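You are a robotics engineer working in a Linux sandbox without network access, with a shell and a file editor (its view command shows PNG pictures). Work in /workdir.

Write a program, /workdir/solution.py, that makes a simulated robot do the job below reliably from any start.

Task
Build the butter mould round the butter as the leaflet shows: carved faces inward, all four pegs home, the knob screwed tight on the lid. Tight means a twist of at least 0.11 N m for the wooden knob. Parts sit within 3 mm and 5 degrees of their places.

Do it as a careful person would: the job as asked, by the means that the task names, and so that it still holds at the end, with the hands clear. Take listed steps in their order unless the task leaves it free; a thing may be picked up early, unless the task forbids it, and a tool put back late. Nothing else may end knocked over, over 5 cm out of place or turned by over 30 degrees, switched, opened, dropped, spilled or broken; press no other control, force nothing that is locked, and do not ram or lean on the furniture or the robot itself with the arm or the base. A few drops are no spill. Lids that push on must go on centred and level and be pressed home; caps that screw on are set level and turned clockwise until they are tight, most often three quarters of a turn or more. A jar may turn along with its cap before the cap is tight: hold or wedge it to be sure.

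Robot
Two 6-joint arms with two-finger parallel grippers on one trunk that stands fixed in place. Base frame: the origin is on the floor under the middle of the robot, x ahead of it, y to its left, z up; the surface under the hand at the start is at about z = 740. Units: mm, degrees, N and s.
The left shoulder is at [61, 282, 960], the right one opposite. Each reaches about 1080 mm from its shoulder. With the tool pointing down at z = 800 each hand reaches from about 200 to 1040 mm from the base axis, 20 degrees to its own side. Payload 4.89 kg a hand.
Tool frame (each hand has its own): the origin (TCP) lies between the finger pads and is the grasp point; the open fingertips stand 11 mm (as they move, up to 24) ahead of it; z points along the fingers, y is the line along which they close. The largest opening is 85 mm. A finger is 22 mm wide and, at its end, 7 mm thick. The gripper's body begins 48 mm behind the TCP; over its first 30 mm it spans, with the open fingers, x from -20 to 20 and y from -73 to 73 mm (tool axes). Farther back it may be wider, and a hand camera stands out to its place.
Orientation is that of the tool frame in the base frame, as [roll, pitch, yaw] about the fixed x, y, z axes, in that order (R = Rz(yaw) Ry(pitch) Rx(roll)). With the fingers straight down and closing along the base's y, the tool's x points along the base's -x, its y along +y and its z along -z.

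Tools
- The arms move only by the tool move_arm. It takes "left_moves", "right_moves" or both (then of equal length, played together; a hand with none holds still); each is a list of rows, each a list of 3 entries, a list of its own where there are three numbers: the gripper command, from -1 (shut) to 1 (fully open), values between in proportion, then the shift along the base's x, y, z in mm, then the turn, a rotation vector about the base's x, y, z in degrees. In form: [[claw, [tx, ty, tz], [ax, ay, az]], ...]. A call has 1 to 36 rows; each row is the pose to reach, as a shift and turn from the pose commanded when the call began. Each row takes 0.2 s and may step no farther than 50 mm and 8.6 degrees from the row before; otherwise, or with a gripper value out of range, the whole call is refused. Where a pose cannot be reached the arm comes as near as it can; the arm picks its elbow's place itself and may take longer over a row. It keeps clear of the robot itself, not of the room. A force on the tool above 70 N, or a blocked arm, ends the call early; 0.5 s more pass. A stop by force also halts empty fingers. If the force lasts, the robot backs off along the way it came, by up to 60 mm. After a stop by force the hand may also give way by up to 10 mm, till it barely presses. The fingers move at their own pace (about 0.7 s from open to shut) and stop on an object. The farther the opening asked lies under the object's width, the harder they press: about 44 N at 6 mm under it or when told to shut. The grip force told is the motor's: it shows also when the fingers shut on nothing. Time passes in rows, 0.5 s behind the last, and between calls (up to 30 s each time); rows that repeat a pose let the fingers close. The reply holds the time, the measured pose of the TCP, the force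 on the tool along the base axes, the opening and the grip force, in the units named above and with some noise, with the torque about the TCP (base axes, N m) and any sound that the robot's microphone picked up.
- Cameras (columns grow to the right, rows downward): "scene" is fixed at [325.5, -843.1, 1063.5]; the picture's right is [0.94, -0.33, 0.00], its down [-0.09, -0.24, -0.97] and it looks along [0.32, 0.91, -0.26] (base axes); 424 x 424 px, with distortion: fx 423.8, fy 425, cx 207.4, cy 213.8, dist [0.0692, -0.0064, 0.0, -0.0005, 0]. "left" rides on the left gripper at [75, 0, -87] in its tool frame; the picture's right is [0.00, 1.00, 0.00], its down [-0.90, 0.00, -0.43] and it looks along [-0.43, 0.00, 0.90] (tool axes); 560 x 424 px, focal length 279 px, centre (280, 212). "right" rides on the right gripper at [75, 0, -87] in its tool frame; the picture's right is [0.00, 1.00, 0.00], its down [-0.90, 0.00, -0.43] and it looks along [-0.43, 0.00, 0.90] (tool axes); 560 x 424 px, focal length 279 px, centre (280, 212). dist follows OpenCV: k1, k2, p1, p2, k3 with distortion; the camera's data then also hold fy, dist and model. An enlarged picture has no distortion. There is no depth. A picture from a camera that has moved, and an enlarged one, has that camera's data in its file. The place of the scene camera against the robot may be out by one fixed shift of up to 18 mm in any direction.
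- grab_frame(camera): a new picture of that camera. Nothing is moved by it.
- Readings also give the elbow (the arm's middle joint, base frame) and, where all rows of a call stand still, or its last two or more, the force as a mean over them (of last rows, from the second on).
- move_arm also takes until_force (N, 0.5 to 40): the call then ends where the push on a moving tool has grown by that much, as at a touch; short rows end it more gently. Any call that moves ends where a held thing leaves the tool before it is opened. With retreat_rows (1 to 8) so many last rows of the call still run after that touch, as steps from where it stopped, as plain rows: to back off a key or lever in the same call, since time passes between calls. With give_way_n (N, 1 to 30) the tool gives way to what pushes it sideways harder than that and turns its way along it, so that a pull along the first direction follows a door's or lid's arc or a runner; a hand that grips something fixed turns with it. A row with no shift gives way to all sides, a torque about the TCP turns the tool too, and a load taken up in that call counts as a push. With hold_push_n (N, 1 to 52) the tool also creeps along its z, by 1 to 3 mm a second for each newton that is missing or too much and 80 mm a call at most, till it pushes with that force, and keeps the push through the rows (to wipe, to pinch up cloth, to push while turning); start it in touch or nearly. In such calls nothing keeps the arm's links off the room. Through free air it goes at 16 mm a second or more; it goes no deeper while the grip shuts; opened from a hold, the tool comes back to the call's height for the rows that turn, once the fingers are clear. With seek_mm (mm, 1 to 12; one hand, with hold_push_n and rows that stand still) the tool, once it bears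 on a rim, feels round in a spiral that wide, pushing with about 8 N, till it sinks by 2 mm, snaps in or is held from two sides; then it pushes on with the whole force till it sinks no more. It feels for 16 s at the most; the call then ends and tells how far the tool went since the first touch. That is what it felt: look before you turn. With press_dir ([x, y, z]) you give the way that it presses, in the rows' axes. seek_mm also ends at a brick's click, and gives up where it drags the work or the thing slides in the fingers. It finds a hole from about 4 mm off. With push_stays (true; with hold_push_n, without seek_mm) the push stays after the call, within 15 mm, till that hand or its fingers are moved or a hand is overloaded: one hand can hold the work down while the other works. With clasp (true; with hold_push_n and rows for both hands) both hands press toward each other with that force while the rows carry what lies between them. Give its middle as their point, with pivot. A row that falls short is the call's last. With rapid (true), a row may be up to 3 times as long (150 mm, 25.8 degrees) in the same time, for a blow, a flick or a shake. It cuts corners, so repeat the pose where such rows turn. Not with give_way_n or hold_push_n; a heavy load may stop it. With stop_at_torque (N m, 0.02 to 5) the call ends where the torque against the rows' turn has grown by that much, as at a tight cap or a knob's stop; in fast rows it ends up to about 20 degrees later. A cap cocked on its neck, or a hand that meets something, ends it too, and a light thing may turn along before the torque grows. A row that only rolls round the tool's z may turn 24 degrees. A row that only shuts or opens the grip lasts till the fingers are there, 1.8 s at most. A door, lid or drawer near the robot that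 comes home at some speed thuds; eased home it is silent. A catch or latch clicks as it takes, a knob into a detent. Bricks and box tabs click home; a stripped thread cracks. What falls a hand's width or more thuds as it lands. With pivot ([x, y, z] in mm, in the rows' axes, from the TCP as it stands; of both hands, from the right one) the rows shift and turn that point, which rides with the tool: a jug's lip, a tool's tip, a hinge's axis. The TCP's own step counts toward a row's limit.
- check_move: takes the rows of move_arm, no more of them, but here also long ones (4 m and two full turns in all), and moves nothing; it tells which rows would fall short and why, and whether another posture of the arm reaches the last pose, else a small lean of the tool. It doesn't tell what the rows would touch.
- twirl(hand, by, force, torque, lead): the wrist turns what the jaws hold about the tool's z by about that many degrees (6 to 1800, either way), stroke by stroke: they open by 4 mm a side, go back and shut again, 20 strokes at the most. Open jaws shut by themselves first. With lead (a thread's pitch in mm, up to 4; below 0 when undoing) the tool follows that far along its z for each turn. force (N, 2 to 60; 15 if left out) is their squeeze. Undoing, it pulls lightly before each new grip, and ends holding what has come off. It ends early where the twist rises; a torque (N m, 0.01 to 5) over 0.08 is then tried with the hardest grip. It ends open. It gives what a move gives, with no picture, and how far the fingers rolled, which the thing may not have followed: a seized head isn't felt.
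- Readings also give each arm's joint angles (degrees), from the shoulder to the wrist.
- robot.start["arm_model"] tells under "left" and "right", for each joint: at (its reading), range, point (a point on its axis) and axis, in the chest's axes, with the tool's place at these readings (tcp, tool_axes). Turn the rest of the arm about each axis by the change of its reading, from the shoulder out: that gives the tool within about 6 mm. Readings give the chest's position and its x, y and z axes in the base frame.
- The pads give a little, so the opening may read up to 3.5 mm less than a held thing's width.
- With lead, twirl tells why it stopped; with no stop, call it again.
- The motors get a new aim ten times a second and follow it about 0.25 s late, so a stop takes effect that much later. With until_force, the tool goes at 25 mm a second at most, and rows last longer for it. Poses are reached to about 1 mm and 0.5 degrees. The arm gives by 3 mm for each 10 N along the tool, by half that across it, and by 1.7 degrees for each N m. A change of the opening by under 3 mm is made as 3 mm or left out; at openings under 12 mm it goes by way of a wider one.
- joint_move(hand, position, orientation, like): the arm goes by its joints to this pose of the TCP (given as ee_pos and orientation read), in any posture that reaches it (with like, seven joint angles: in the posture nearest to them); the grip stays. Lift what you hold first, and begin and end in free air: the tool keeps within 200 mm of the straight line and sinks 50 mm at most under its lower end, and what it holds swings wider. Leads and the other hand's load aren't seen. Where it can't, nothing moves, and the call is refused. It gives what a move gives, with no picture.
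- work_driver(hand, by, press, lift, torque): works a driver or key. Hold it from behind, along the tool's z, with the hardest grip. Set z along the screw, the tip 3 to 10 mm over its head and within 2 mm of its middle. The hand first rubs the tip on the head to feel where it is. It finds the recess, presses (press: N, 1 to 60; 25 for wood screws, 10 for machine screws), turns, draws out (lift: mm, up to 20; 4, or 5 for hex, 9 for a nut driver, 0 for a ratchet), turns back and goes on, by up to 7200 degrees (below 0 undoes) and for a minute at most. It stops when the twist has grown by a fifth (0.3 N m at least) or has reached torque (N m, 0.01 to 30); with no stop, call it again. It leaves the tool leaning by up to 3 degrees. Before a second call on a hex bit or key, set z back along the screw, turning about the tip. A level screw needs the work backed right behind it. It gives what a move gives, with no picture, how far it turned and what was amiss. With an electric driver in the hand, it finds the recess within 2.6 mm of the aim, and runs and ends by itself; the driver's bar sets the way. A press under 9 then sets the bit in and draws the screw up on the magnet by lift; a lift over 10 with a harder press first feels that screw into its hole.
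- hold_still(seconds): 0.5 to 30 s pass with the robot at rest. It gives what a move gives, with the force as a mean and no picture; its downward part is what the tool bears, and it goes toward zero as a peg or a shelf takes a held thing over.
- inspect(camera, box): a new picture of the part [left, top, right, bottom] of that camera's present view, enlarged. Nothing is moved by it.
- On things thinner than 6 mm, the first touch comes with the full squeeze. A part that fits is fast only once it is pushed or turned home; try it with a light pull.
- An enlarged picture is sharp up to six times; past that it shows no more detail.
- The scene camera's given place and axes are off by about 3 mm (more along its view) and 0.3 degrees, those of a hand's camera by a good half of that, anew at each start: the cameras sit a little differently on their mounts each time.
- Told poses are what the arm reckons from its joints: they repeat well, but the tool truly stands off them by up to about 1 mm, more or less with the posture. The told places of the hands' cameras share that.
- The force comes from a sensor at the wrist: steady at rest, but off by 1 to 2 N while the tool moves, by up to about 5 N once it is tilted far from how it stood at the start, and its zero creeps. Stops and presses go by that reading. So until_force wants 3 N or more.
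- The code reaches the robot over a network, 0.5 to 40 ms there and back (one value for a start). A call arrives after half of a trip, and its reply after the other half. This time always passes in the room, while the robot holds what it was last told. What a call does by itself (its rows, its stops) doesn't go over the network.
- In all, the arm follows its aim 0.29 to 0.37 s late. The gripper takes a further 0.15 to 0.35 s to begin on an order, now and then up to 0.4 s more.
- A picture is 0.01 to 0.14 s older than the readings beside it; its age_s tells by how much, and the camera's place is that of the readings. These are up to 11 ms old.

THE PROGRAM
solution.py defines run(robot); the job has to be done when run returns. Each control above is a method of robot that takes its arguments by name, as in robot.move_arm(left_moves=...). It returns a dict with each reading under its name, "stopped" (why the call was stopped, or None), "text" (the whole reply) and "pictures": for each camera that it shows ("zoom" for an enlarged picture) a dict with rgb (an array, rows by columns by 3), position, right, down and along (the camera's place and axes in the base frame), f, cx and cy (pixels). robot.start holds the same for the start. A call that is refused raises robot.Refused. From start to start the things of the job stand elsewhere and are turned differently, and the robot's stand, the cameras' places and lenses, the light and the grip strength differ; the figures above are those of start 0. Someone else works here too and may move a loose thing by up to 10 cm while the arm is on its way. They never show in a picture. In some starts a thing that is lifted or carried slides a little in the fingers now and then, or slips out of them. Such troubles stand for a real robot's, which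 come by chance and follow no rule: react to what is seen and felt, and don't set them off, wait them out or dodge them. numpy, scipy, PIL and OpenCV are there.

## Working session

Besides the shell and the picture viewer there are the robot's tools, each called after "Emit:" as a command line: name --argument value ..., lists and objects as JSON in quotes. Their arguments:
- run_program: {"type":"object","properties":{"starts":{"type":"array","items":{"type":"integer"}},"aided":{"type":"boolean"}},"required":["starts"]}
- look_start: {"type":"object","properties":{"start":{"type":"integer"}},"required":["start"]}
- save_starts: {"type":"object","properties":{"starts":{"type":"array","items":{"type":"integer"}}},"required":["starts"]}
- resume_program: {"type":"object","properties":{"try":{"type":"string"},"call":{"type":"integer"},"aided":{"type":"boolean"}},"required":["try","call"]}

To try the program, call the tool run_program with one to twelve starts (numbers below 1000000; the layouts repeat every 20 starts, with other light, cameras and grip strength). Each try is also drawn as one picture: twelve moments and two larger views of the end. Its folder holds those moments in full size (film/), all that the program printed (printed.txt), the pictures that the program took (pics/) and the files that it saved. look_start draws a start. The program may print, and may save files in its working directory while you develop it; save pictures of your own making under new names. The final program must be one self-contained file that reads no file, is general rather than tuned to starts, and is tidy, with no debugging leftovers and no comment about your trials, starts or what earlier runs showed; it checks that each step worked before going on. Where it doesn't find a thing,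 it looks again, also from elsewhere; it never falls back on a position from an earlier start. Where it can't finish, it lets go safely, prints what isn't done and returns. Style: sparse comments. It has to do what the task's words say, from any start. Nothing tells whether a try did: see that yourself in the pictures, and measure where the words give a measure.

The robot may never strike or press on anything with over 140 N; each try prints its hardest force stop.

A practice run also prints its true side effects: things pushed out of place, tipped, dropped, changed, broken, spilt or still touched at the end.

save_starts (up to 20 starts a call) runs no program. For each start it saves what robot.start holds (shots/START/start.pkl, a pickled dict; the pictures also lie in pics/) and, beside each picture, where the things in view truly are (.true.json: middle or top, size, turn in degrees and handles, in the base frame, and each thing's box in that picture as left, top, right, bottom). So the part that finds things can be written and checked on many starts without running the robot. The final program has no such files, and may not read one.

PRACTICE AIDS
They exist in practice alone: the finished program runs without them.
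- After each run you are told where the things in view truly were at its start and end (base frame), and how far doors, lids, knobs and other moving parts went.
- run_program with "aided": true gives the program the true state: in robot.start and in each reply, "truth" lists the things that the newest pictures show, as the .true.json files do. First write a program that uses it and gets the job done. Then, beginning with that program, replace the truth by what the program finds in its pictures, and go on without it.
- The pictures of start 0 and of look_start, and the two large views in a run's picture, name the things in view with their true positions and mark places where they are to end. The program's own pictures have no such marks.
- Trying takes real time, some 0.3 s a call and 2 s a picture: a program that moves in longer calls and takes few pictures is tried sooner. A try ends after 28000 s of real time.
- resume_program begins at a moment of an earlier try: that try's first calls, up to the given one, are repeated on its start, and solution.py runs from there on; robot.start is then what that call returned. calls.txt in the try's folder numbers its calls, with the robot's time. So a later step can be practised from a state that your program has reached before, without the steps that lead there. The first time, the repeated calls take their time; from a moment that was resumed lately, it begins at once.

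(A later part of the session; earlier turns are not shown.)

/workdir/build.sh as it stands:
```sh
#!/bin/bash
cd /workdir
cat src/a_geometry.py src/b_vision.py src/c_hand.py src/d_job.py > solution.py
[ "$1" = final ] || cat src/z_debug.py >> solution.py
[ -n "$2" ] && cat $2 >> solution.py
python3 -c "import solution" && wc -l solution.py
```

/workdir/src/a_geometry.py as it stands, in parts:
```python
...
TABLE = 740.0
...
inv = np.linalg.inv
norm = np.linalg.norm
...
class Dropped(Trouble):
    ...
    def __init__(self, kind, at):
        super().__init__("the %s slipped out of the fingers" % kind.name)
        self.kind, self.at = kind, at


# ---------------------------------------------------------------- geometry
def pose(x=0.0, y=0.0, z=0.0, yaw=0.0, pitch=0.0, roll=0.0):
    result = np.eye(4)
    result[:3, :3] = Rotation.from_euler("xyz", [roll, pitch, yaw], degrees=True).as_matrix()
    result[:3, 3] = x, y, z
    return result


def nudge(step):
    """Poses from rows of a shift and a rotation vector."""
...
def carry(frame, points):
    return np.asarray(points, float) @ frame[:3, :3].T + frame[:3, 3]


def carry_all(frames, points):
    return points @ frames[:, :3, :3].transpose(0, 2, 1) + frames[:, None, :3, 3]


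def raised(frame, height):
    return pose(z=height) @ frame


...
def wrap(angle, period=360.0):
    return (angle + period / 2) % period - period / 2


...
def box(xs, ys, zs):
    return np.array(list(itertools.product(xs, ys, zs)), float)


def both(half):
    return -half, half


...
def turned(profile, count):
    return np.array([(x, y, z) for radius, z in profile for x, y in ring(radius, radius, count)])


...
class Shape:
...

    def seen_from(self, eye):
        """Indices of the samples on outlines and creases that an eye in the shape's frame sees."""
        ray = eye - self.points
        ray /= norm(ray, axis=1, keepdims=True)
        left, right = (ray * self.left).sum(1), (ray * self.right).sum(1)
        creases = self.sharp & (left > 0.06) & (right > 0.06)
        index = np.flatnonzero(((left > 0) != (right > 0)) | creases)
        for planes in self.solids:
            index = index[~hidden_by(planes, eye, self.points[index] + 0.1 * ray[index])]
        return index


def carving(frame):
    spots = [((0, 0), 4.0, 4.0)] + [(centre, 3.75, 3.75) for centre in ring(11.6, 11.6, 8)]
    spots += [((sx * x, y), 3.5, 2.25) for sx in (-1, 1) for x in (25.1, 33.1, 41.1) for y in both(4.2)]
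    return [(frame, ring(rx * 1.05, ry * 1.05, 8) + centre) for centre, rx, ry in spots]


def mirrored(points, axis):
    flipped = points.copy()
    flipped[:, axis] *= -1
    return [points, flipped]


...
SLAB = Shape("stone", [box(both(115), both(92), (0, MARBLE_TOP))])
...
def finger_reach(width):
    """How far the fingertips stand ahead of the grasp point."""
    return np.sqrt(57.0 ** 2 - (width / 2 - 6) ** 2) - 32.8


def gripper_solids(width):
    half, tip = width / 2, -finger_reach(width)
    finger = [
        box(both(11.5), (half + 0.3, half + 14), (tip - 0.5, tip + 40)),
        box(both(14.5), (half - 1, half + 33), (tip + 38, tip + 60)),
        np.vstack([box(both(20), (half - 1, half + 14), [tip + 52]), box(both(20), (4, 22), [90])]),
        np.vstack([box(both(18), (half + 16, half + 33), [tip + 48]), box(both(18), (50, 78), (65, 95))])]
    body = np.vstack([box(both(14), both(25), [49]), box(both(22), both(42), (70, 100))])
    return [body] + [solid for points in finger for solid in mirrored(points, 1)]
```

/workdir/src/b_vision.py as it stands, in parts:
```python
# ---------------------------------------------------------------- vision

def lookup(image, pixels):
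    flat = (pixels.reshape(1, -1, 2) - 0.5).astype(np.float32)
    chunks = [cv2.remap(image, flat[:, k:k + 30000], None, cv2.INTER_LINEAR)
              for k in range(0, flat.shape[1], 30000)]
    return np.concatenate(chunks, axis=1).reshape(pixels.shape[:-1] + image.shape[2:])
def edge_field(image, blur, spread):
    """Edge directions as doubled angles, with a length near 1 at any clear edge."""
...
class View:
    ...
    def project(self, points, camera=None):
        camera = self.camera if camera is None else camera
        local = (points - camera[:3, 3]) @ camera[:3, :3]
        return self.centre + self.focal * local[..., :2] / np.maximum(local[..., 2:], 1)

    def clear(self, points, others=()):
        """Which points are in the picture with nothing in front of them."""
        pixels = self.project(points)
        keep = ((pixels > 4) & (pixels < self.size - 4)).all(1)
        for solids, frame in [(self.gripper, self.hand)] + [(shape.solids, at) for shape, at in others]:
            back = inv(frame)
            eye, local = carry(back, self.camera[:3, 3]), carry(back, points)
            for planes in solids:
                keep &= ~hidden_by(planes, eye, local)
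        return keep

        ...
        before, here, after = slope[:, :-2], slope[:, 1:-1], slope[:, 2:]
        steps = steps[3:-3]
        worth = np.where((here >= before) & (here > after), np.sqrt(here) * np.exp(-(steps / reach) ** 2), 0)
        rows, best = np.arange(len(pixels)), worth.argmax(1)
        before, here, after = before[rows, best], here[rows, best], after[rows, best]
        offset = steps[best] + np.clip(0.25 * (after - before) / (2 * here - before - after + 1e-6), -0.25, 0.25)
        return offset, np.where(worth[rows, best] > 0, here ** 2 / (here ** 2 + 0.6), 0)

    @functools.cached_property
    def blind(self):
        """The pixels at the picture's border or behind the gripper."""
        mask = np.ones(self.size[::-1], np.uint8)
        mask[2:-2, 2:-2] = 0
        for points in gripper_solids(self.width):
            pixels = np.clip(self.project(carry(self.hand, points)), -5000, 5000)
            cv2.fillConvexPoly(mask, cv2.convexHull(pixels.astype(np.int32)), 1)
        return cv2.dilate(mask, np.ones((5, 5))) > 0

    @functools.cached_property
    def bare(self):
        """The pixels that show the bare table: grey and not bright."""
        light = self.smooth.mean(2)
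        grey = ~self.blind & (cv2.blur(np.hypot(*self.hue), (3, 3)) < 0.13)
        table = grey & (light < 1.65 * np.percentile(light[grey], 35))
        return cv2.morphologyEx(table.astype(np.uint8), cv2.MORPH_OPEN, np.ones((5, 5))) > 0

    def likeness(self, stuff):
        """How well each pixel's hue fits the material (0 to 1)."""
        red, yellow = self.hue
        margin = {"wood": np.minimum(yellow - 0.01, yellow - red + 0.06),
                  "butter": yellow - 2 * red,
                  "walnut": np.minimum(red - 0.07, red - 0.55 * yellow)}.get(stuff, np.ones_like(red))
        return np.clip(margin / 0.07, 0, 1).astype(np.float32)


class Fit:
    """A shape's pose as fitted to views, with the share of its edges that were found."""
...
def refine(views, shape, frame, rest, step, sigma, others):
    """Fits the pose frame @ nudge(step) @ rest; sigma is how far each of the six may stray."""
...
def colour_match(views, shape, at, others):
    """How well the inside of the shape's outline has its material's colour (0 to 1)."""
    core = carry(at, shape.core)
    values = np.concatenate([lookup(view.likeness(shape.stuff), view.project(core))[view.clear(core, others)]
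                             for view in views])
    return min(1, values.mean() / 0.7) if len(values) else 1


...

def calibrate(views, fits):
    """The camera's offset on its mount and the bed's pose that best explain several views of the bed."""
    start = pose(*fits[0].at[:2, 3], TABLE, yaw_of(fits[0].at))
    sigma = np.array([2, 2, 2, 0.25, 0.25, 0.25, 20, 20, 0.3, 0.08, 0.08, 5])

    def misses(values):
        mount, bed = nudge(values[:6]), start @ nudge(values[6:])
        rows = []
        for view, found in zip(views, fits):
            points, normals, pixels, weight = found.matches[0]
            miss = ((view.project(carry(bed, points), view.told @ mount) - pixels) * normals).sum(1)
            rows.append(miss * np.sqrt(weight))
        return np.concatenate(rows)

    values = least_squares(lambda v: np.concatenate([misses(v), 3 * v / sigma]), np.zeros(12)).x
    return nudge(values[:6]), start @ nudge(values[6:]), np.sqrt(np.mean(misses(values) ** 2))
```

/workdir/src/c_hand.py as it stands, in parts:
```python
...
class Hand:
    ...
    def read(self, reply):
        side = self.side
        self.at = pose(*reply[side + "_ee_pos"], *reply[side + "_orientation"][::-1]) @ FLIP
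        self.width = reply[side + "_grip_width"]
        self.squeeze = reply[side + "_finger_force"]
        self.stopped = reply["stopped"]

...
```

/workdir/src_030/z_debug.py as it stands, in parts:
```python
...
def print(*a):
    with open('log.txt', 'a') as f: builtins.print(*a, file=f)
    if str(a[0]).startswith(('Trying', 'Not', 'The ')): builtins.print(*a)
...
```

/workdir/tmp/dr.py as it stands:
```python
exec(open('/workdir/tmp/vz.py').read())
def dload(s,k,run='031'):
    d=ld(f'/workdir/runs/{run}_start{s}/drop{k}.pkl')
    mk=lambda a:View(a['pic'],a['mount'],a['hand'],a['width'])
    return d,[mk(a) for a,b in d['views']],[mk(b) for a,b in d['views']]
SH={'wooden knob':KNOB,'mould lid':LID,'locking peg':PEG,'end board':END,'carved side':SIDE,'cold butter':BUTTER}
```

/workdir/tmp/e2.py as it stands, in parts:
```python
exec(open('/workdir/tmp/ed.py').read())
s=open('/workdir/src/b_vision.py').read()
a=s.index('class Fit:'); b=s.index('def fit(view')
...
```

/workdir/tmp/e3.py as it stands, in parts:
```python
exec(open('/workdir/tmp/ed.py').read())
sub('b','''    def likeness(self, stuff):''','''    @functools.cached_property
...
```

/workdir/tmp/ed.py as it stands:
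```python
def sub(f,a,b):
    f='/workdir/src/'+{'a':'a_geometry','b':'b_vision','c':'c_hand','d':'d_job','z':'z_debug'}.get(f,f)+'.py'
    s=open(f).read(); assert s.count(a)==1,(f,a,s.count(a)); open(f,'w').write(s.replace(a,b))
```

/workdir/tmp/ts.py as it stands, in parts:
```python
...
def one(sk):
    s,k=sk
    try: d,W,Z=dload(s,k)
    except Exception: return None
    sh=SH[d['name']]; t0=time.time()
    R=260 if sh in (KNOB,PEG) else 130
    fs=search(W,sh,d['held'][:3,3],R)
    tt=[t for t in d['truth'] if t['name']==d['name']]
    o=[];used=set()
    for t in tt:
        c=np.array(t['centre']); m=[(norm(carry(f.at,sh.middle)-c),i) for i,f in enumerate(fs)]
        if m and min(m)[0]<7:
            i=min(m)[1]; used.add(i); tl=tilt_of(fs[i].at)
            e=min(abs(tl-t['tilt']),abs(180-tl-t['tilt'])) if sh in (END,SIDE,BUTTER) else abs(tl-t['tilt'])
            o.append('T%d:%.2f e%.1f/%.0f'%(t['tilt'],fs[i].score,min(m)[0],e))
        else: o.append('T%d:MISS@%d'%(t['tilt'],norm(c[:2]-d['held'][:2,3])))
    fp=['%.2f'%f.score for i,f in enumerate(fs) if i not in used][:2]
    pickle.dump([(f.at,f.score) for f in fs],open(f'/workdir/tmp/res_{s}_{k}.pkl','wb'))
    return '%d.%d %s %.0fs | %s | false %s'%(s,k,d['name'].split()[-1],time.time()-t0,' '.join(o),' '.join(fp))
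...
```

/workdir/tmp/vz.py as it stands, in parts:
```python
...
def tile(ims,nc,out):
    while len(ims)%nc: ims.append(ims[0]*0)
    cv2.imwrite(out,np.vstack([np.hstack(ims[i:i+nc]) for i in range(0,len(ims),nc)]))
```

```bash
cd /workdir; sed -n 272,375p runs/030_start15/log.txt | grep -v -E "fit (BED|END|SIDE|BUTTER)" | cut -c1-150; grep -E "fit PEG|feel|^>" runs/030_start16/log.txt | sed -n '/add_peg/,/add_lid/p' | grep -v "0\.   0\.   0\. .*tilt 0$" | head -40 | cut -c1-140
```

```text
    end +1 [68.4 -0.6  0.1] end -1 [-68.4   0.2  -0.1] butter [-0.2  3.3 -0.1] side +1 [-0.2 36.8 -0.1] side -1 [  0.3 -36.4 179.7] peg +1 +1 [68.2 50
> add_peg right -1 1 t=453 call 270 real 1466
> fetch right t=453 call 270 real 1466
  view 46 t=458 call 274 right at [ 717.  -243.2  873.9   83.9    0.4] w 26.7 ff 0.1 f 954
    fit PEG    0.80/77 d [-0.6 -0.2  0.   0.   0.   3.5] err [ 0.5 -0.1  0.5] yaw -0.6 tilt 0
    feel short 0.0  off [0.3 0.6 0. ] F [0.5, -0.6, 0.4] call 276
    grip 0.0 -> w 11.3 ff 31.2
  view 47 t=469 call 282 right at [ 430.3 -121.5  933.3  105.5    0.1] w 11.3 ff 31.9 f 279
    fit PEG    0.67/75 d [ 0. -0.  0. -0. -0.  0.] err [ 0.4 -0.5  0.2] yaw 0.5 tilt 0
    feel short 19.0 STOP off [ 0.3 -0.2 19. ] F [0.0, -0.9, 1.3] call 284
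  view 48 t=477 call 287 right at [ 430.6 -121.3  932.9  105.5    0.1] w 11.3 ff 31.5 f 279
    fit PEG    0.72/75 d [ 0.   0.  -0.2  0.  -0.   0. ] err [ 0.7 -0.3 -0.4] yaw -0.5 tilt 0
    feel short 18.9 STOP off [-0.1  0.1 18.9] F [0.4, -0.8, 0.5] call 289
  view 49 t=485 call 292 right at [ 430.4 -121.3  933.5  105.5    0.1] w 11.3 ff 31.9 f 279
    fit PEG    0.69/75 d [ 0.  -0.  -0.4 -0.  -0.   0. ] err [-0.5 -0.3  0. ] yaw -0.5 tilt 0
    feel short 28.1 STOP off [-0.   0.5 28.1] F [0.6, -0.7, 0.8] call 294
  view 50 t=492 call 297 right at [ 430.4 -120.8  933.4  105.5    0.1] w 11.3 ff 31.6 f 279
    fit PEG    0.70/75 d [ 0.  -0.  -0.4 -0.  -0.   0. ] err [ 0.5  0.2 -0.1] yaw -0.5 tilt 0
    feel short 28.0 STOP off [-0.2 -0.3 28. ] F [1.1, -1.0, 0.4] call 299
  view 51 t=500 call 302 right at [ 430.2 -121.8  933.2  105.5    0.1] w 11.3 ff 31.9 f 279
    fit PEG    0.69/76 d [-0.  -0.   2.4 -0.  -0.   0. ] err [0.3 0.2 2.5] yaw -0.5 tilt 1
    feel short 30.5 STOP off [-0.2  0.6 30.5] F [0.8, -1.2, 1.0] call 304
  view 52 t=507 call 307 right at [ 430.5 -121.4  930.9  105.5    0.1] w 11.3 ff 31.8 f 279
    fit PEG    0.66/76 d [-0. -0.  0. -0.  0.  0.] err [-0.4 -0.4  2.2] yaw -0.5 tilt 1
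    fit PEG    0.72/75 d [-2.1  0.   3.9 -0.  -0.3 -0. ] err [ 0.1 -2.2  6.1] yaw -0.5 tilt 1
    feel short 30.4 STOP off [-0.1 -0.2 30.4] F [1.3, -0.4, 1.1] call 309
Trying again: the peg does not go into its place
> add_peg right -1 1 t=514 call 311 real 1696
> fetch right t=514 call 311 real 1696
  view 53 t=515 call 313 right at [ 430.3 -121.   930.7  105.5    0.1] w 11.3 ff 31.7 f 279
    fit PEG    0.69/76 d [-0.  -0.  -0.2 -0.   0.   0. ] err [ 0.4 -0.   2.8] yaw -0.5 tilt 0
    feel short 20.6 STOP off [-0.   0.3 20.6] F [0.2, -1.1, -0.3] call 315
  view 54 t=523 call 318 right at [ 430.7 -121.   931.1  105.5    0.1] w 11.3 ff 31.6 f 279
    fit PEG    0.67/76 d [ 0.   0.  -0.3  0.  -0.   0. ] err [-0.2 -0.   2.1] yaw -0.5 tilt 0
    feel short 20.6 STOP off [ 0.1  0.  20.6] F [0.4, -0.9, -0.7] call 320
  view 55 t=531 call 323 right at [ 430.6 -121.3  931.3  105.5    0.1] w 11.3 ff 32.4 f 279
    fit PEG    0.67/76 d [-0.  -0.  -0.4 -0.   0.   0. ] err [-0.3 -0.3  2.2] yaw -0.5 tilt 0
    feel short 21.4 STOP off [ 0.5 -0.4 21.4] F [0.4, -1.3, 1.2] call 325
  view 56 t=539 call 328 right at [ 430.8 -120.8  930.5  105.5    0.1] w 11.3 ff 31.7 f 279
    fit PEG    0.73/75 d [ 0.   0.  -2.7 -0.  -0.   0. ] err [-0.1  0.2  0.1] yaw -0.5 tilt 0
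    feel short 27.5 STOP off [-0.1 -0.1 27.5] F [1.0, -1.2, 1.7] call 330
  view 57 t=546 call 333 right at [ 430.7 -120.1  933.7  105.5    0.1] w 11.3 ff 32.0 f 279
    fit PEG    0.70/76 d [-0.  -0.   2.8 -0.  -0.   0. ] err [-0.2 -0.1  2.1] yaw -0.5 tilt 0
    feel short 30.4 STOP off [ 0.4  0.3 30.4] F [0.3, -0.8, 1.4] call 335
  view 58 t=553 call 338 right at [ 430.8 -120.2  930.7  105.5    0.1] w 11.3 ff 31.5 f 279
    fit PEG    0.73/76 d [-0.  0.  0.  0.  0.  0.] err [-0.1 -0.2  2.1] yaw -0.5 tilt 0
    feel short 30.3 STOP off [-0.   0.1 30.3] F [0.4, -0.9, 1.1] call 340
Trying again: the peg does not go into its place
> add_peg right -1 1 t=560 call 342 real 1870
> fetch right t=560 call 342 real 1870
  view 59 t=561 call 344 right at [ 431.  -120.5  931.5  105.5    0.1] w 11.3 ff 32.2 f 279
    fit PEG    0.69/76 d [-0.   0.  -0.3  0.   0.   0. ] err [ 0.1 -0.5  2.6] yaw -0.5 tilt 1
    feel short 0.2  off [ 0.2 -0.3  0.2] F [0.1, -0.6, -0.2] call 346
    feel short 14.4 STOP off [ 0.4 -0.2 14.4] F [0.1, -0.7, 1.1] call 347
    grip 22.0 -> w 22.0 ff 0.0
> review right 0 t=572 call 349 real 1922
  view 60 t=576 call 353 right at [460.7 -41.5 955.2 105.5   0.3] w 85.3 ff 0.0 f 279
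    fit PEG    0.88/48 d [ 0.2  0.4  0.   0.   0.  -0.2] err [0.2 0.2 0.3] yaw 0.6 tilt 0
    fit PEG    0.91/33 d [-0.4 -1.1  0.   0.   0.   0.2] err [ 0.2 -0.4  0.3] yaw -0.5 tilt 0
> add_peg right 1 1 t=312 call 196 real 987
> fetch right t=312 call 196 real 987
    feel short 0.0  off [0.  0.3 0. ] F [1.1, -0.1, -0.8] call 203
    feel short -0.0  off [-0.1  0.2 -0. ] F [0.2, 0.1, -1.1] call 211
    feel short 15.2 STOP off [-0.1  0.3 15.2] F [1.1, 0.9, 0.1] call 212
    fit PEG    0.62/76 d [ 0.  -0.   1.8 -0.  -0.   0. ] err [-1.4  0.1  4.5] yaw -0.3 tilt 0
    fit PEG    0.64/76 d [ 2.3 -0.  -3.1 -0.   0.1  0. ] err [ 0.8 -0.5 -0.4] yaw -0.3 tilt 0
    feel short 0.3  off [-0.2  0.2  0.3] F [0.2, -0.2, -0.6] call 217
    feel short 16.9 STOP off [-0.1 -0.3 16.9] F [0.7, 0.3, 0.4] call 218
    fit PEG    0.63/75 d [-0.  -0.  -2.7 -0.   0.   0. ] err [-0.4  0.4  1.5] yaw -0.3 tilt 1
    fit PEG    0.63/75 d [-0.6 -0.  -2.1 -0.  -0.2  0. ] err [-0.8  0.5  2.1] yaw -0.3 tilt 1
    feel short 29.7 STOP off [ 0.3 -0.6 29.7] F [0.6, -0.4, 0.4] call 223
    fit PEG    0.52/75 d [-0.  -0.   1.3 -0.   0.  -0. ] err [-1.7  0.2  3.6] yaw -0.3 tilt 1
    fit PEG    0.55/75 d [ 1.8 -0.  -2.9 -0.  -0.1  0. ] err [ 0.1 -0.2 -0.6] yaw -0.3 tilt 1
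    feel short -0.0  off [ 0.1  0.4 -0. ] F [0.2, 0.5, -1.4] call 228
    feel short 14.0 STOP off [ 0.6 -0.  14. ] F [0.2, -0.4, 0.2] call 229
> review right 0 t=370 call 231 real 1214
> add_peg right -1 -1 t=374 call 235 real 1227
> fetch right t=374 call 235 real 1227
    fit PEG    0.76/68 d [0.2 0.3 0.  0.  0.  1.6] err [-0.1 -0.6  0.5] yaw 0.6 tilt 0
    feel short 0.1  off [ 0.4 -0.   0.1] F [0.5, -0.3, -0.7] call 241
    fit PEG    0.61/75 d [ 0.  -0.   0.1 -0.  -0.   0. ] err [-0.8  0.4 -0. ] yaw 0.4 tilt 1
    fit PEG    0.75/74 d [ 0.6 -0.  -0.9 -0.  -0.9  0. ] err [ 0.5  0.1 -1. ] yaw 0.4 tilt 1
    feel short 18.0 STOP off [ 0.5  0.9 18. ] F [0.7, 0.0, -1.8] call 249
    fit PEG    0.67/76 d [ 0. -0.  2. -0. -0.  0.] err [-0.4  0.6  1.6] yaw 0.4 tilt 0
    feel short 0.3  off [0.3 0.4 0.4] F [0.5, 0.3, -1.0] call 254
    feel short 13.7 STOP off [ 0.6  1.3 13.7] F [0.9, -0.6, 1.0] call 255
> review right 0 t=411 call 257 real 1371
> add_peg right 1 -1 t=415 call 261 real 1382
> fetch right t=415 call 261 real 1382
    fit PEG    0.70/68 d [1.2 1.1 0.  0.  0.  1.1] err [-0.8  0.1  0.5] yaw -0.1 tilt 0
    feel short -0.1  off [ 0.   0.2 -0.1] F [0.5, -0.2, -1.0] call 267
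    fit PEG    0.51/75 d [ 0.  -0.   0.4 -0.  -0.   0. ] err [0.2 0.6 0.4] yaw -0.4 tilt 0
    fit PEG    0.57/74 d [-0.7 -0.  -0.9 -0.  -1.   0. ] err [ 0.3  0.6 -0.9] yaw -0.4 tilt 0
    feel short 0.1  off [-0.1  0.3  0.1] F [0.9, -0.3, -1.1] call 275
    feel short 12.1 STOP off [ 0.5  0.3 12.1] F [1.0, 0.8, 0.8] call 276
> review right 0 t=444 call 278 real 1492
    fit PEG    0.80/47 d [0.9 0.2 0.  0.  0.  0.4] err [-1.2 -0.9  0.3] yaw 1.8 tilt 0
> add_peg right -1 1 t=448 call 282 real 1503
> fetch right t=448 call 282 real 1503
```

```bash
cd /workdir; sed -n 280,292p runs/030_start15/log.txt | cut -c1-150; cat > tmp/x1.py <<'E'

def run(robot):
    import builtins
    def show(tag, r):
        builtins.print(tag, r['t'], r['right_ee_pos'], r['right_orientation'], r['right_force'], r['right_wrist_torque'], r['stopped'], [l for l in r['text'].split('\n') if not l.startswith(('left', 'right', 'chest', 't:'))])
    show('start', robot.start)
    r = robot.move_arm(right_moves=[[-1, [0, 0, 0], [0, 0, 0]]] * 3, hold_push_n=12); show('push12', r)
    r = robot.move_arm(right_moves=[[-1, [0, 0, 0], [0, 0, 0]]] * 3, hold_push_n=20, seek_mm=3); show('seek', r)
    r = robot.hold_still(seconds=0.5); show('still', r)
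    r = robot.grab_frame(camera='right')
    for t in r['truth']:
        if t['name'] in ('locking peg', 'carved side', 'end board', 'cold butter'): builtins.print(t['name'], t['centre'], t['yaw'], t['tilt'])
E
./build.sh debug tmp/x1.py
```

```text
    fit PEG    0.67/75 d [ 0. -0.  0. -0. -0.  0.] err [ 0.4 -0.5  0.2] yaw 0.5 tilt 0
    fit BED    0.92/101 d [0.8 0.2 0.  0.  0.  0.1] err [-0.3  0.2  0.2] yaw 0.4 tilt 0
    fit END    0.90/132 d [-0.2 -0.5  0.   0.   0.   0.2] err [ 0.3  0.2 -0.5] yaw 0.5 tilt 0
    fit SIDE   0.85/39 d [-0.4 -0.5  0.   0.   0.  -0.3] err [ 0.8  0.  -0.5] yaw 0.1 tilt 0
    feel short 19.0 STOP off [ 0.3 -0.2 19. ] F [0.0, -0.9, 1.3] call 284
  view 48 t=477 call 287 right at [ 430.6 -121.3  932.9  105.5    0.1] w 11.3 ff 31.5 f 279
    fit PEG    0.72/75 d [ 0.   0.  -0.2  0.  -0.   0. ] err [ 0.7 -0.3 -0.4] yaw -0.5 tilt 0
    fit BED    0.91/102 d [-0.1 -0.1  0.   0.   0.  -0. ] err [-0.2  0.2  0.2] yaw 0.4 tilt 0
    fit END    0.87/137 d [0.  0.2 0.  0.  0.  0. ] err [ 0.2  0.2 -0.5] yaw 0.6 tilt 0
    fit SIDE   0.86/38 d [ 0.  -0.2  0.   0.   0.   0.1] err [ 0.1  0.1 -0.5] yaw 0.1 tilt 0
    feel short 18.9 STOP off [-0.1  0.1 18.9] F [0.4, -0.8, 0.5] call 289
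  view 49 t=485 call 292 right at [ 430.4 -121.3  933.5  105.5    0.1] w 11.3 ff 31.9 f 279
    fit PEG    0.69/75 d [ 0.  -0.  -0.4 -0.  -0.   0. ] err [-0.5 -0.3  0. ] yaw -0.5 tilt 0
1277 solution.py
```

Emit:
resume_program --try "030_start15" --call 284 --aided true

```text
start 15: the program ran to its end; ended at 481 s after 4 calls; force stops 0; side effects: bm key0 is still touched; picture: runs/032_start15/film.png
truly, at the start (base frame, mm): marble bed middle [461.0, -42.0, 756.0], turned -75.0 degrees; end board middle [587.0, -284.0, 785.0], turned 7.0 degrees; carved side middle [716.0, 209.0, 785.0], turned -84.0 degrees; end board middle [642.0, -277.0, 785.0], turned 7.0 degrees; carved side middle [771.0, 215.0, 785.0], turned -84.0 degrees; locking peg middle [717.0, -244.0, 785.0], turned -92.0 degrees; locking peg middle [716.0, -292.0, 785.0], turned -92.0 degrees; locking peg middle [715.0, -340.0, 785.0], turned -92.0 degrees; locking peg middle [713.0, -388.0, 785.0], turned -92.0 degrees; cold butter middle [584.0, 245.0, 771.0], turned -76.0 degrees; mould lid middle [604.0, -533.0, 757.0], turned 179.0 degrees; wooden knob middle [740.0, -175.0, 759.0], turned 67.0 degrees; short draining stand middle [614.0, -280.0, 750.0], turned -83.0 degrees; peg block middle [715.0, -316.0, 760.0], turned -92.0 degrees; blue dish middle [584.0, 245.0, 746.0], turned -76.0 degrees; long draining stand middle [744.0, 212.0, 750.0], turned -84.0 degrees
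truly, at the end (base frame, mm): marble bed middle [461.0, -42.0, 756.0], turned -75.0 degrees; end board middle [479.0, -107.0, 800.0], turned 105.0 degrees; carved side middle [426.0, -51.0, 800.0], turned 105.0 degrees; end board middle [443.0, 23.0, 800.0], turned 105.0 degrees; carved side middle [496.0, -32.0, 800.0], turned -75.0 degrees; locking peg middle [430.0, -120.0, 819.0], turned -75.0 degrees; locking peg middle [394.0, 10.0, 819.0], turned 105.0 degrees; locking peg middle [528.0, -94.0, 820.0], turned 104.0 degrees; cold butter middle [461.0, -42.0, 800.0], turned -75.0 degrees; mould lid middle [604.0, -533.0, 757.0], turned 179.0 degrees; wooden knob middle [740.0, -175.0, 759.0], turned 67.0 degrees; short draining stand middle [614.0, -280.0, 750.0], turned -83.0 degrees; peg block middle [715.0, -316.0, 760.0], turned -92.0 degrees; blue dish middle [584.0, 245.0, 746.0], turned -76.0 degrees
start 474.3 [430.4, -121.5, 889.4] [-180.0, -0.1, -74.5] [0.0, -0.9, 1.3] [0.1, 0.05, 0.01] stopped in row 16 (right hand): the force on the tool changed by as much as was asked; the commanded pose now lies on the row's line, as far along as the tool got ["stopped in row 16 (right hand): the force on the tool changed by as much as was asked; the commanded pose now lies on the row's line, as far along as the tool got"]
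push12 475.6 [430.5, -121.4, 889.3] [-179.9, -0.2, -74.5] [-1.8, -1.4, 13.1] [-0.04, 0.15, 0.0] None []
seek 479.6 [429.2, -120.6, 865.3] [-179.2, 0.5, -74.5] [0.9, -1.0, 1.8] [0.16, 0.01, 0.01] stopped in row 3 (right hand): it sank and bears again, or is held from two sides; the commanded pose is now the measured one ['the right tool went since the first touch: [-1.5, 0.8, -24.1]', 'stopped in row 3 (right hand): it sank and bears again, or is held from two sides; the commanded pose is now the measured one']
still 480.6 [429.0, -120.7, 865.4] [-179.2, 0.5, -74.5] [0.5, -0.7, 1.2] [0.13, -0.02, 0.01] None []
end board [479.0, -107.0, 800.0] 105.0 1
carved side [426.0, -51.0, 800.0] 105.0 0
end board [443.0, 23.0, 800.0] 105.0 0
carved side [496.0, -32.0, 800.0] -75.0 1
locking peg [430.0, -120.0, 819.0] -75.0 1
locking peg [394.0, 10.0, 819.0] 105.0 0
locking peg [528.0, -94.0, 820.0] 104.0 1
locking peg [492.0, 37.0, 819.0] 105.0 0
cold butter [461.0, -42.0, 800.0] -75.0 0
```

```bash
cd /workdir; cat > tmp/e4.py <<'E'
exec(open('/workdir/tmp/ed.py').read())
sub('a','''    def seen_from(self, eye):''','''    def holds(self, at, points):
        """Which of the points lie inside the shape when it is at that pose."""
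        local = carry(inv(at), points)
        near = np.flatnonzero(((local > self.bounds[0]) & (local < self.bounds[-1])).all(1))
        inside = np.zeros(len(points), bool)
        for planes in self.solids if len(near) else ():
            inside[near] |= (local[near] @ planes[:, :3].T + planes[:, 3]).max(1) < 0
        return inside

    def seen_from(self, eye):''')
sub('a','''def carving(frame):''','''def share_inside(points, things):
    """The share of the points that lie inside any of the things, which are shapes with their poses."""
    return np.mean(sum((shape.holds(at, points) for shape, at in things), np.zeros(len(points))) > 0)


def carving(frame):''')
sub('a','''    return [body] + [solid for points in finger for solid in mirrored(points, 1)]
''','''    return [body] + [solid for points in finger for solid in mirrored(points, 1)]


@functools.lru_cache(None)
def hand_points(width):
    """Points on the outside of the fingers, the gripper and the camera."""
    half, tip = width / 2, -finger_reach(width)
    finger = [box((-11, -4, 4, 11), (half, half + min(7 + rise / 3, 14)), [tip + rise]) for rise in range(0, 40, 6)]
    finger += [box((-16, 0, 16), (half + 14, min(half + 33, 76)), [tip + rise]) for rise in (45, 60, 75)]
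    return np.vstack(mirrored(np.vstack(finger), 1) + [
        box((-14, 0, 14), (-24, -8, 8, 24), [48]), box(both(21), range(-60, 61, 20), [78]),
        turned([(45, z) for z in (100, 130, 160, 190)], 10), box((-100, -78, -56), (-25, 0, 25), (80, 100, 125))])
''')
sub('a','''        self.kind, self.at = kind, at

''','''        self.kind, self.at = kind, at

''')
s=open('/workdir/src/b_vision.py').read()
a=s.index('def calibrate(')
s=s[:a]+'''@functools.lru_cache(None)
def sketches_of(shape):
    """Directions to look from, and for each some edge points, their neighbours along the edge and inner points."""
    rng = np.random.default_rng(0)
    directions = Rotation.random(400, rng).apply((0, 0, 1))
    sketches = []
    for direction in directions:
        index = shape.seen_from(shape.middle + 350 * direction)
        length = np.cumsum(norm(np.cross(shape.along[index], direction), axis=1))
        index = index[np.searchsorted(length, (np.arange(40) + 0.5) * length[-1] / 40)]
        sketches.append(np.vstack([shape.points[index], shape.points[index] + shape.along[index],
                                   rng.choice(shape.core, 40)]))
    return directions, np.array(sketches) - shape.middle


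class Tracer:
    """Rough, quick scores for many poses of a shape's middle in one view."""

    BINS = 12

    def __init__(self, view, shape):
        self.view, self.shape = view, shape
        colour = view.likeness(shape.stuff) * ~view.bare
        field = edge_field(view.rgb, 0.9, 0.6)
        angle = np.arctan2(field[..., 1], field[..., 0]) / (2 * np.pi) * self.BINS
        edges = cv2.Canny(view.smooth.astype(np.uint8), 14, 28, L2gradient=True) > 0
        edges &= (norm(field, axis=2) > 0.35) & (cv2.dilate(colour, np.ones((5, 5))) > 0.6)
        gaps = [~edges | (np.abs(wrap(angle - k, self.BINS)) > 1.1) for k in range(self.BINS)]
        self.distance = np.array([cv2.distanceTransform(gap.astype(np.uint8), cv2.DIST_L2, 5) for gap in gaps])
        self.colour = np.where(view.blind, 0.8, cv2.blur(colour, (3, 3)))

    def score(self, poses, blur):
        view = self.view
        directions, sketches = sketches_of(self.shape)
        eye = np.einsum("nij,ni->nj", poses[:, :3, :3], view.camera[:3, 3] - poses[:, :3, 3])
        pixels = view.project(carry_all(poses, sketches[(eye @ directions.T).argmax(1)]))
        starts, ends, inner = np.split(pixels, 3, axis=1)
        run, cells = ends - starts, view.cells(starts)
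        bins = np.round(np.arctan2(run[..., 0], -run[..., 1]) / np.pi * self.BINS).astype(int) % self.BINS
        edge = np.where(view.blind[cells], 0.4, 1 / (1 + (self.distance[(bins, *cells)] / blur) ** 2))
        return edge.mean(1) * self.colour[view.cells(inner)].mean(1)


def evolve(tracers, spots, others, rng):
    """Poses of the shape's middle, bred from random ones at the spots; the best come first."""
    shape = tracers[0].shape
    corners = shape.corners[::len(shape.corners) // 40 + 1] - shape.middle
    half = shape.bounds[-1] - shape.middle
    stride = np.r_[1, 1, 1, np.minimum(57 / np.sqrt(half ** 2 @ (1 - np.eye(3))), 3)]

    def sunk(poses):
        return np.maximum(TABLE - 2 - (poses[:, 2, :3] @ corners.T).min(1) - poses[:, 2, 3], 0)

    turns = Rotation.random(100000, rng).as_rotvec(degrees=True)
    poses = nudge(np.hstack([rng.choice(spots, len(turns)), turns]))
    poses = poses[sunk(poses) < 6][:30000]
    if not len(poses):
        return []
    for keep, step in zip((1200, 800, 600, 400, 300, 250, 200, 150, 100, 100), (10, 8, 6, 5, 4, 3, 2.5, 2, 1.5, 1)):
        scores = np.concatenate([np.mean([tracer.score(batch, 1 + step / 2) for tracer in tracers], axis=0)
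                                 for batch in np.array_split(poses, len(poses) // 2000 + 1)]) - 0.02 * sunk(poses)
        inner = carry_all(poses, shape.core[:10] - shape.middle).reshape(-1, 3)
        for thing, at in others:
            scores -= thing.holds(at, inner).reshape(len(poses), -1).mean(1)
        poses = poses[np.argsort(-scores)]
        niches = np.round(np.hstack([poses[:, :3, 3] / (norm(half) / 5 + 4), 2.5 * poses[:, 2, :3]]))
        best = poses[np.sort(np.unique(niches, axis=0, return_index=True)[1])[:keep]]
        changes = rng.normal(size=(10 * keep, 6)) * (rng.random((10 * keep, 6)) < 0.5) * step * stride
        poses = np.concatenate([best, np.resize(best, (10 * keep, 4, 4)) @ nudge(changes)])
    return best


def search(views, shape, centre, radius, others, limit):
    """Fits of up to limit such shapes that lie in any way near the centre."""
    rng = np.random.default_rng(0)
    tracers = [Tracer(view, shape) for view in views]
    spots = np.abs(rng.normal((2000, 2000, 0), (radius / 2, radius / 2, 55), (600000, 3)))
    spots += (centre[0] - 2000, centre[1] - 2000, TABLE + 4)
    cells = [view.cells(view.project(spots)) for view in views]
    seen = np.array([~view.blind[cell] for view, cell in zip(views, cells)])
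    coloured = np.array([tracer.colour[cell] for tracer, cell in zip(tracers, cells)])
    spots = spots[(seen.sum(0) >= 2) & ((seen * coloured).sum(0) > 0.7 * seen.sum(0))]
    fits = []
    while len(fits) < limit and len(spots):
        known = list(others) + [(shape, found.at) for found in fits]
        best, tried = Fit(None), []
        for at in evolve(tracers, spots, known, rng):
            if len(tried) < 14 and sum(norm((at - other)[:3, 3]) < 15 for other in tried) < 4:
                tried.append(at)
                found = refine(views, shape, at, pose(*-shape.middle), np.zeros(6), np.full(6, 6.0), known)
                found.score *= colour_match(views, shape, found.at, known)
                if found.score > best.score and share_inside(carry(found.at, shape.core), known) < 0.1:
                    best = found
        if best.score < SURE:
            break
        fits.append(best)
    return fits


class Surroundings:
    """What several views tell of the free room round a place."""

    CELL, SPAN = 5, 420

    def __init__(self, views, centre, bed):
        self.views = views
        self.corner = np.array(centre[:2]) - self.SPAN
        ticks = np.arange(0, 2 * self.SPAN + 1, self.CELL)
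        self.grid = np.dstack(np.meshgrid(*(self.corner[:, None] + ticks), [TABLE]))
        bare, seen, paper = (self._in_any(self.grid, mask) for mask in (
            lambda view: view.bare, lambda view: ~view.blind, lambda view: view.paper))
        marble = SLAB.holds(raised(bed, -1), self.grid.reshape(-1, 3)).reshape(bare.shape)
        self.room = self._depth(bare & (self.grid[..., 0] > 230))
        self.cluttered = ~bare & ~marble
        white, known = (cv2.blur(mask.astype(np.float32), (28, 28)) for mask in (paper & self.cluttered, seen))
        leaflet = self.cluttered & (self._depth(white <= 0.62 * known) < 80)
        self.leaflet = np.where(leaflet, np.minimum(50 + 2.5 * self._depth(leaflet), 275), 0)

    def _in_any(self, points, mask):
        return np.any([mask(view)[view.cells(view.project(points))] for view in self.views], axis=0)

    def _depth(self, mask):
        return cv2.distanceTransform(np.pad(mask, 1).astype(np.uint8), cv2.DIST_L2, 5)[1:-1, 1:-1] * self.CELL

    def risk(self, points):
        """A rough count of the points that lie inside something."""
        column, row = np.clip(np.round((points[:, :2] - self.corner) / self.CELL), 0, len(self.grid) - 1).astype(int).T
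        height = points[:, 2] - TABLE
        chance = np.interp(height, (20, 24, 40, 46, 85, 95), (1, 0.4, 0.4, 0.1, 0.1, 0)) * self.cluttered[row, column]
        chance[height < self.leaflet[row, column]] = 1
        return chance[~self._in_any(points, lambda view: view.bare)].sum()

    def open_spots(self):
        """The roomiest places on the table."""
        room, spots = self.room.copy(), []
        while len(spots) < 10 and room.max() > 45:
            spots.append(self.grid[np.unravel_index(room.argmax(), room.shape)])
            room[norm(self.grid - spots[-1], axis=2) < 80] = 0
        return spots


'''+s[a:]
a=s.index('    @functools.cached_property\n    def bare'); b=s.index('    def likeness')
s=s[:a]+'''    @functools.cached_property
    def bare(self):
        """The pixels that show the bare table, which is grey and rather dark."""
        light = self.smooth.mean(2)
        grey = ~self.blind & (cv2.blur(np.hypot(*self.hue), (3, 3)) < 0.13)
        table = grey & (light < 1.65 * np.percentile(light[grey], 35)) if grey.any() else grey
        return cv2.morphologyEx(table.astype(np.uint8), cv2.MORPH_OPEN, np.ones((5, 5))) > 0

    @functools.cached_property
    def paper(self):
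        return ~self.blind & ~self.bare & (np.hypot(*self.hue) < 0.16)

'''+s[b:]
s=s.replace('''    def clear(self, points, others=()):''','''    def cells(self, pixels):
        return tuple(np.clip(pixels[..., axis], 0, self.size[axis] - 1).astype(int) for axis in (1, 0))

    def clear(self, points, others=()):''')
s=s.replace('''# ---------------------------------------------------------------- vision

''','''# ---------------------------------------------------------------- vision

SEEN, SURE = 0.5, 0.62


''')
open('/workdir/src/b_vision.py','w').write(s)
E
python3 tmp/e4.py; mv tmp/srch.py tmp/srch_old.py
sed -i "s/fs=search(W,sh,d\['held'\]\[:3,3\],R)/fs=search(W,sh,d['held'][:3,3],R,[(BED,d['bed'])],{PEG:4,END:2,SIDE:2}.get(sh,1))/" tmp/ts.py
timeout 570 python3 tmp/ts.py 234678
```

```text
0.2 peg 20s | T0:MISS@173 T0:0.72 e2.1/1 T0:0.73 e1.3/1 T90:0.84 e0.6/0 | false 0.63
1.2 peg 20s | T90:0.70 e0.3/0 T0:0.68 e1.6/0 T0:0.68 e1.2/1 T0:MISS@158 | false 
2.2 peg 20s | T1:0.80 e0.6/0 T0:0.68 e1.0/1 T0:0.68 e1.4/2 T0:0.69 e1.0/2 | false 
3.2 peg 22s | T0:0.64 e2.8/2 T0:MISS@44 T0:0.63 e1.2/1 T0:MISS@140 | false 0.64
6.2 peg 20s | T90:0.78 e1.6/1 T0:0.71 e0.9/0 T0:0.68 e0.5/1 T0:0.65 e0.7/1 | false 
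7.2 peg 20s | T0:0.63 e0.7/0 T90:0.76 e0.5/1 T0:0.66 e1.2/1 T0:0.66 e0.7/1 | false 
8.2 peg 21s | T0:0.70 e1.9/2 T90:0.71 e0.5/0 T0:0.69 e1.3/0 T0:0.70 e1.1/0 | false 
9.2 peg 20s | T90:0.80 e1.2/1 T0:0.66 e1.1/0 T0:0.66 e0.7/2 T0:0.65 e1.7/3 | false 
0.3 peg 21s | T90:0.76 e1.1/2 T0:0.72 e1.5/1 T0:0.71 e1.5/0 T90:0.84 e0.8/0 | false 
1.3 peg 21s | T90:0.76 e1.1/1 T0:0.70 e1.2/1 T0:0.68 e0.9/0 T0:0.69 e0.7/1 | false 
2.3 peg 20s | T0:0.83 e0.8/0 T0:0.69 e0.8/0 T0:0.72 e1.1/1 T0:0.69 e0.9/1 | false 
3.3 peg 15s | T0:0.64 e2.2/1 T0:0.68 e1.8/1 T90:MISS@119 T0:MISS@84 | false 
6.3 peg 21s | T90:0.74 e2.2/1 T0:0.72 e1.3/1 T136:0.75 e0.8/1 T0:0.67 e1.2/1 | false 
7.3 peg 21s | T90:0.83 e0.7/1 T90:0.75 e0.3/0 T0:0.64 e1.6/2 T0:MISS@174 | false 
8.3 peg 21s | T0:0.74 e0.7/1 T90:0.71 e0.6/0 T0:0.69 e1.4/1 T90:0.85 e0.9/1 | false 
9.3 peg 21s | T90:0.79 e1.5/1 T0:0.69 e1.0/1 T0:0.70 e0.8/1 T90:0.78 e0.7/2 | false 
0.4 board 12s | T14:0.92 e0.9/0 T22:0.89 e0.1/0 | false 
1.4 board 11s | T0:0.87 e0.8/0 T0:0.83 e0.8/0 | false 
2.4 board 10s | T15:0.88 e1.2/0 T60:0.84 e0.5/1 | false 
3.4 board 11s | T0:0.80 e0.9/0 T0:0.82 e1.4/0 | false 
6.4 board 11s | T11:0.88 e0.6/0 T0:0.89 e0.8/0 | false 
7.4 board 10s | T0:0.86 e1.1/0 T0:0.87 e1.3/0 | false 
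8.4 board 11s | T0:0.85 e0.7/0 T0:0.85 e0.9/0 | false 
9.4 board 11s | T90:0.80 e1.2/1 T0:0.88 e1.2/0 | false 
0.6 side 11s | T0:0.77 e1.6/0 T0:0.78 e1.2/0 | false 
1.6 side 11s | T56:0.83 e1.0/1 T17:0.88 e0.9/1 | false 
2.6 side 10s | T0:0.65 e5.3/7 T0:0.70 e1.5/1 | false 
3.6 side 11s | T0:0.63 e3.4/4 T0:MISS@1 | false 
6.6 side 11s | T0:0.78 e1.7/0 T107:0.93 e1.2/0 | false 
7.6 side 11s | T17:0.86 e1.5/1 T56:0.87 e1.5/1 | false 
8.6 side 11s | T0:0.80 e1.1/0 T111:0.87 e0.9/0 | false 
9.6 side 10s | T16:0.88 e1.0/1 T56:0.87 e0.8/0 | false 
0.7 side 11s | T0:0.77 e0.9/1 T0:0.77 e1.2/1 | false 
2.7 side 11s | T0:0.63 e4.9/6 T0:0.66 e1.2/0 | false 
3.7 side 11s | T0:0.71 e1.3/0 T96:0.80 e0.9/1 | false 
6.7 side 11s | T106:0.90 e0.4/0 T106:0.87 e1.4/0 | false 
8.7 side 11s | T0:0.81 e1.7/0 T113:0.89 e1.1/1 | false 
0.8 butter 6s | T0:0.92 e1.5/1 | false 
1.8 butter 5s | T0:0.91 e2.3/0 | false 
2.8 butter 5s | T0:0.91 e2.4/0 | false 
3.8 butter 5s | T0:0.95 e1.2/1 | false 
6.8 butter 5s | T11:0.92 e1.1/0 | false 
7.8 butter 6s | T0:0.96 e2.3/1 | false 
8.8 butter 5s | T0:0.91 e1.8/0 | false 
9.8 butter 5s | T0:0.94 e1.7/1 | false 
```

```bash
cd /workdir; cat > tmp/e5.py <<'E'
exec(open('/workdir/tmp/ed.py').read())
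sub('b','''def search(views, shape, centre, radius, others, limit):''','''def settle(views, shape, middle, others):
    """Fits a shape from a rough pose of its middle: levelled where that fits as well, else free."""
    rest = pose(*-shape.middle)
    fits = [refine(views, shape, middle, rest, np.zeros(6), np.full(6, 6.0), others)]
    axis = middle[:3, np.abs(middle[2, :3]).argmax()]
    if abs(axis[2]) > 0.97:
        frame = pose(*middle[:3, 3])
        level = nudge(np.r_[0, 0, 0, np.degrees(np.cross(axis, (0, 0, np.sign(axis[2]))))]) @ inv(frame) @ middle
        fits.append(refine(views, shape, frame, level @ rest, np.zeros(6), np.array([6.0, 6, 6, 0, 0, 6]), others))
        fits[-1].score += 0.015
    for found in fits:
        found.score *= colour_match(views, shape, found.at, others)
        found.score *= share_inside(carry(found.at, shape.core), others) < 0.1
    return max(fits, key=lambda found: found.score)


def search(views, shape, centre, radius, others, limit):''')
s=open('/workdir/src/b_vision.py').read()
a=s.index('    fits = []\n    while len(fits) < limit'); b=s.index('class Surroundings')
s=s[:a]+'''    fits = []

    def known(but=None):
        return list(others) + [(shape, found.at) for found in fits if found is not but]

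    while len(fits) < limit and len(spots):
        starts = []
        for at in evolve(tracers, spots, known(), rng):
            if len(starts) < 12 and sum(norm((at - other)[:3, 3]) < 15 for other in starts) < 4:
                starts.append(at)
        best = max([settle(views, shape, at, known()) for at in starts], key=lambda found: found.score, default=None)
        if best is None or best.score < SEEN + 0.06:
            break
        fits.append(best)
    return [settle(views, shape, found.at @ pose(*shape.middle), known(found)) for found in fits]


'''+s[b:]
s=s.replace('''    spots = np.abs(rng.normal((2000, 2000, 0), (radius / 2, radius / 2, 55), (600000, 3)))
    spots += (centre[0] - 2000, centre[1] - 2000, TABLE + 4)
''','''    spots = np.column_stack([rng.normal(centre[:2], radius / 2, (600000, 2)),
                             TABLE + 4 + np.abs(rng.normal(0, 55, 600000))])
''')
open('/workdir/src/b_vision.py','w').write(s)
E
python3 tmp/e5.py; timeout 570 python3 tmp/ts.py 0136 0236789 | cut -c1-150
```

```text
0.0 knob 6s | T0:0.83 e0.9/0 | false 
2.0 knob 6s | T74:0.83 e1.4/2 | false 
3.0 knob 5s | T0:0.83 e0.4/0 | false 
6.0 knob 5s | T73:0.85 e0.4/0 | false 
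7.0 knob 6s | T180:0.85 e1.1/0 | false 
8.0 knob 6s | T180:0.85 e1.0/0 | false 
9.0 knob 6s | T74:0.63 e1.3/1 | false 
0.1 lid 7s | T0:0.78 e0.7/0 | false 
2.1 lid 6s | T0:0.79 e0.3/0 | false 
3.1 lid 6s | T0:0.82 e0.6/0 | false 
6.1 lid 6s | T0:0.95 e0.8/0 | false 
7.1 lid 6s | T0:0.79 e0.8/0 | false 
8.1 lid 6s | T0:0.87 e0.7/0 | false 
9.1 lid 6s | T0:0.90 e0.3/0 | false 
0.3 peg 22s | T90:0.77 e0.8/0 T0:MISS@51 T0:0.73 e1.4/1 T90:0.84 e0.5/1 | false 
2.3 peg 23s | T0:0.84 e0.8/0 T0:0.71 e0.8/0 T0:0.73 e1.1/0 T0:0.69 e1.2/0 | false 
3.3 peg 21s | T0:0.65 e1.5/0 T0:0.69 e1.4/0 T90:0.62 e6.8/9 T0:0.64 e0.5/0 | false 
6.3 peg 21s | T90:0.76 e1.7/0 T0:0.75 e0.9/0 T136:0.74 e0.8/1 T0:0.68 e1.3/0 | false 
7.3 peg 15s | T90:0.84 e0.8/0 T90:0.77 e0.3/0 T0:MISS@129 T0:MISS@174 | false 
8.3 peg 22s | T0:0.74 e0.9/0 T90:0.74 e0.7/0 T0:0.69 e0.8/0 T90:0.86 e0.9/0 | false 
9.3 peg 21s | T90:0.82 e1.3/0 T0:0.70 e0.7/0 T0:0.71 e0.2/0 T90:0.78 e1.0/0 | false 
0.6 side 12s | T0:0.78 e1.6/0 T0:0.79 e1.2/0 | false 
2.6 side 11s | T0:0.88 e1.8/0 T0:0.84 e1.4/0 | false 
3.6 side 12s | T0:0.75 e1.1/0 T0:0.74 e0.6/0 | false 
6.6 side 13s | T0:0.80 e1.7/0 T107:0.93 e1.2/0 | false 
7.6 side 12s | T17:0.86 e1.5/0 T56:0.88 e1.5/1 | false 
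8.6 side 11s | T0:0.81 e1.1/0 T111:0.87 e0.9/0 | false 
9.6 side 11s | T16:0.89 e1.0/0 T56:0.87 e0.8/0 | false 
```

```bash
cd /workdir; python3 - <<'E'
exec(open('/workdir/tmp/dr.py').read())
ims=[]
for s,k in ((0,3),(1,6),(6,7),(7,0),(9,5),(2,4),(3,7),(8,1)):
    d,W,Z=dload(s,k); S=Surroundings(W,d['held'][:2,3],d['bed'])
    im=np.zeros(S.room.shape+(3,))
    for v in W:
        c=v.cells(v.project(S.grid)); im=np.where(v.blind[c][...,None],im,v.rgb[c][...,::-1])
    m=np.dstack([np.clip(S.room*1.5,0,255),S.cluttered*110,S.leaflet*.9])
    for p in S.open_spots(): cv2.circle(m,tuple(((p[:2]-S.corner)/5).astype(int)),2,(255,255,255),-1)
    ims+= [cv2.resize(x.astype('u1')[::-1],None,fx=2,fy=2,interpolation=0) for x in (im,m)]
tile(ims,4,'/workdir/tmp/o.png')
E
```

```text
(no output)
```

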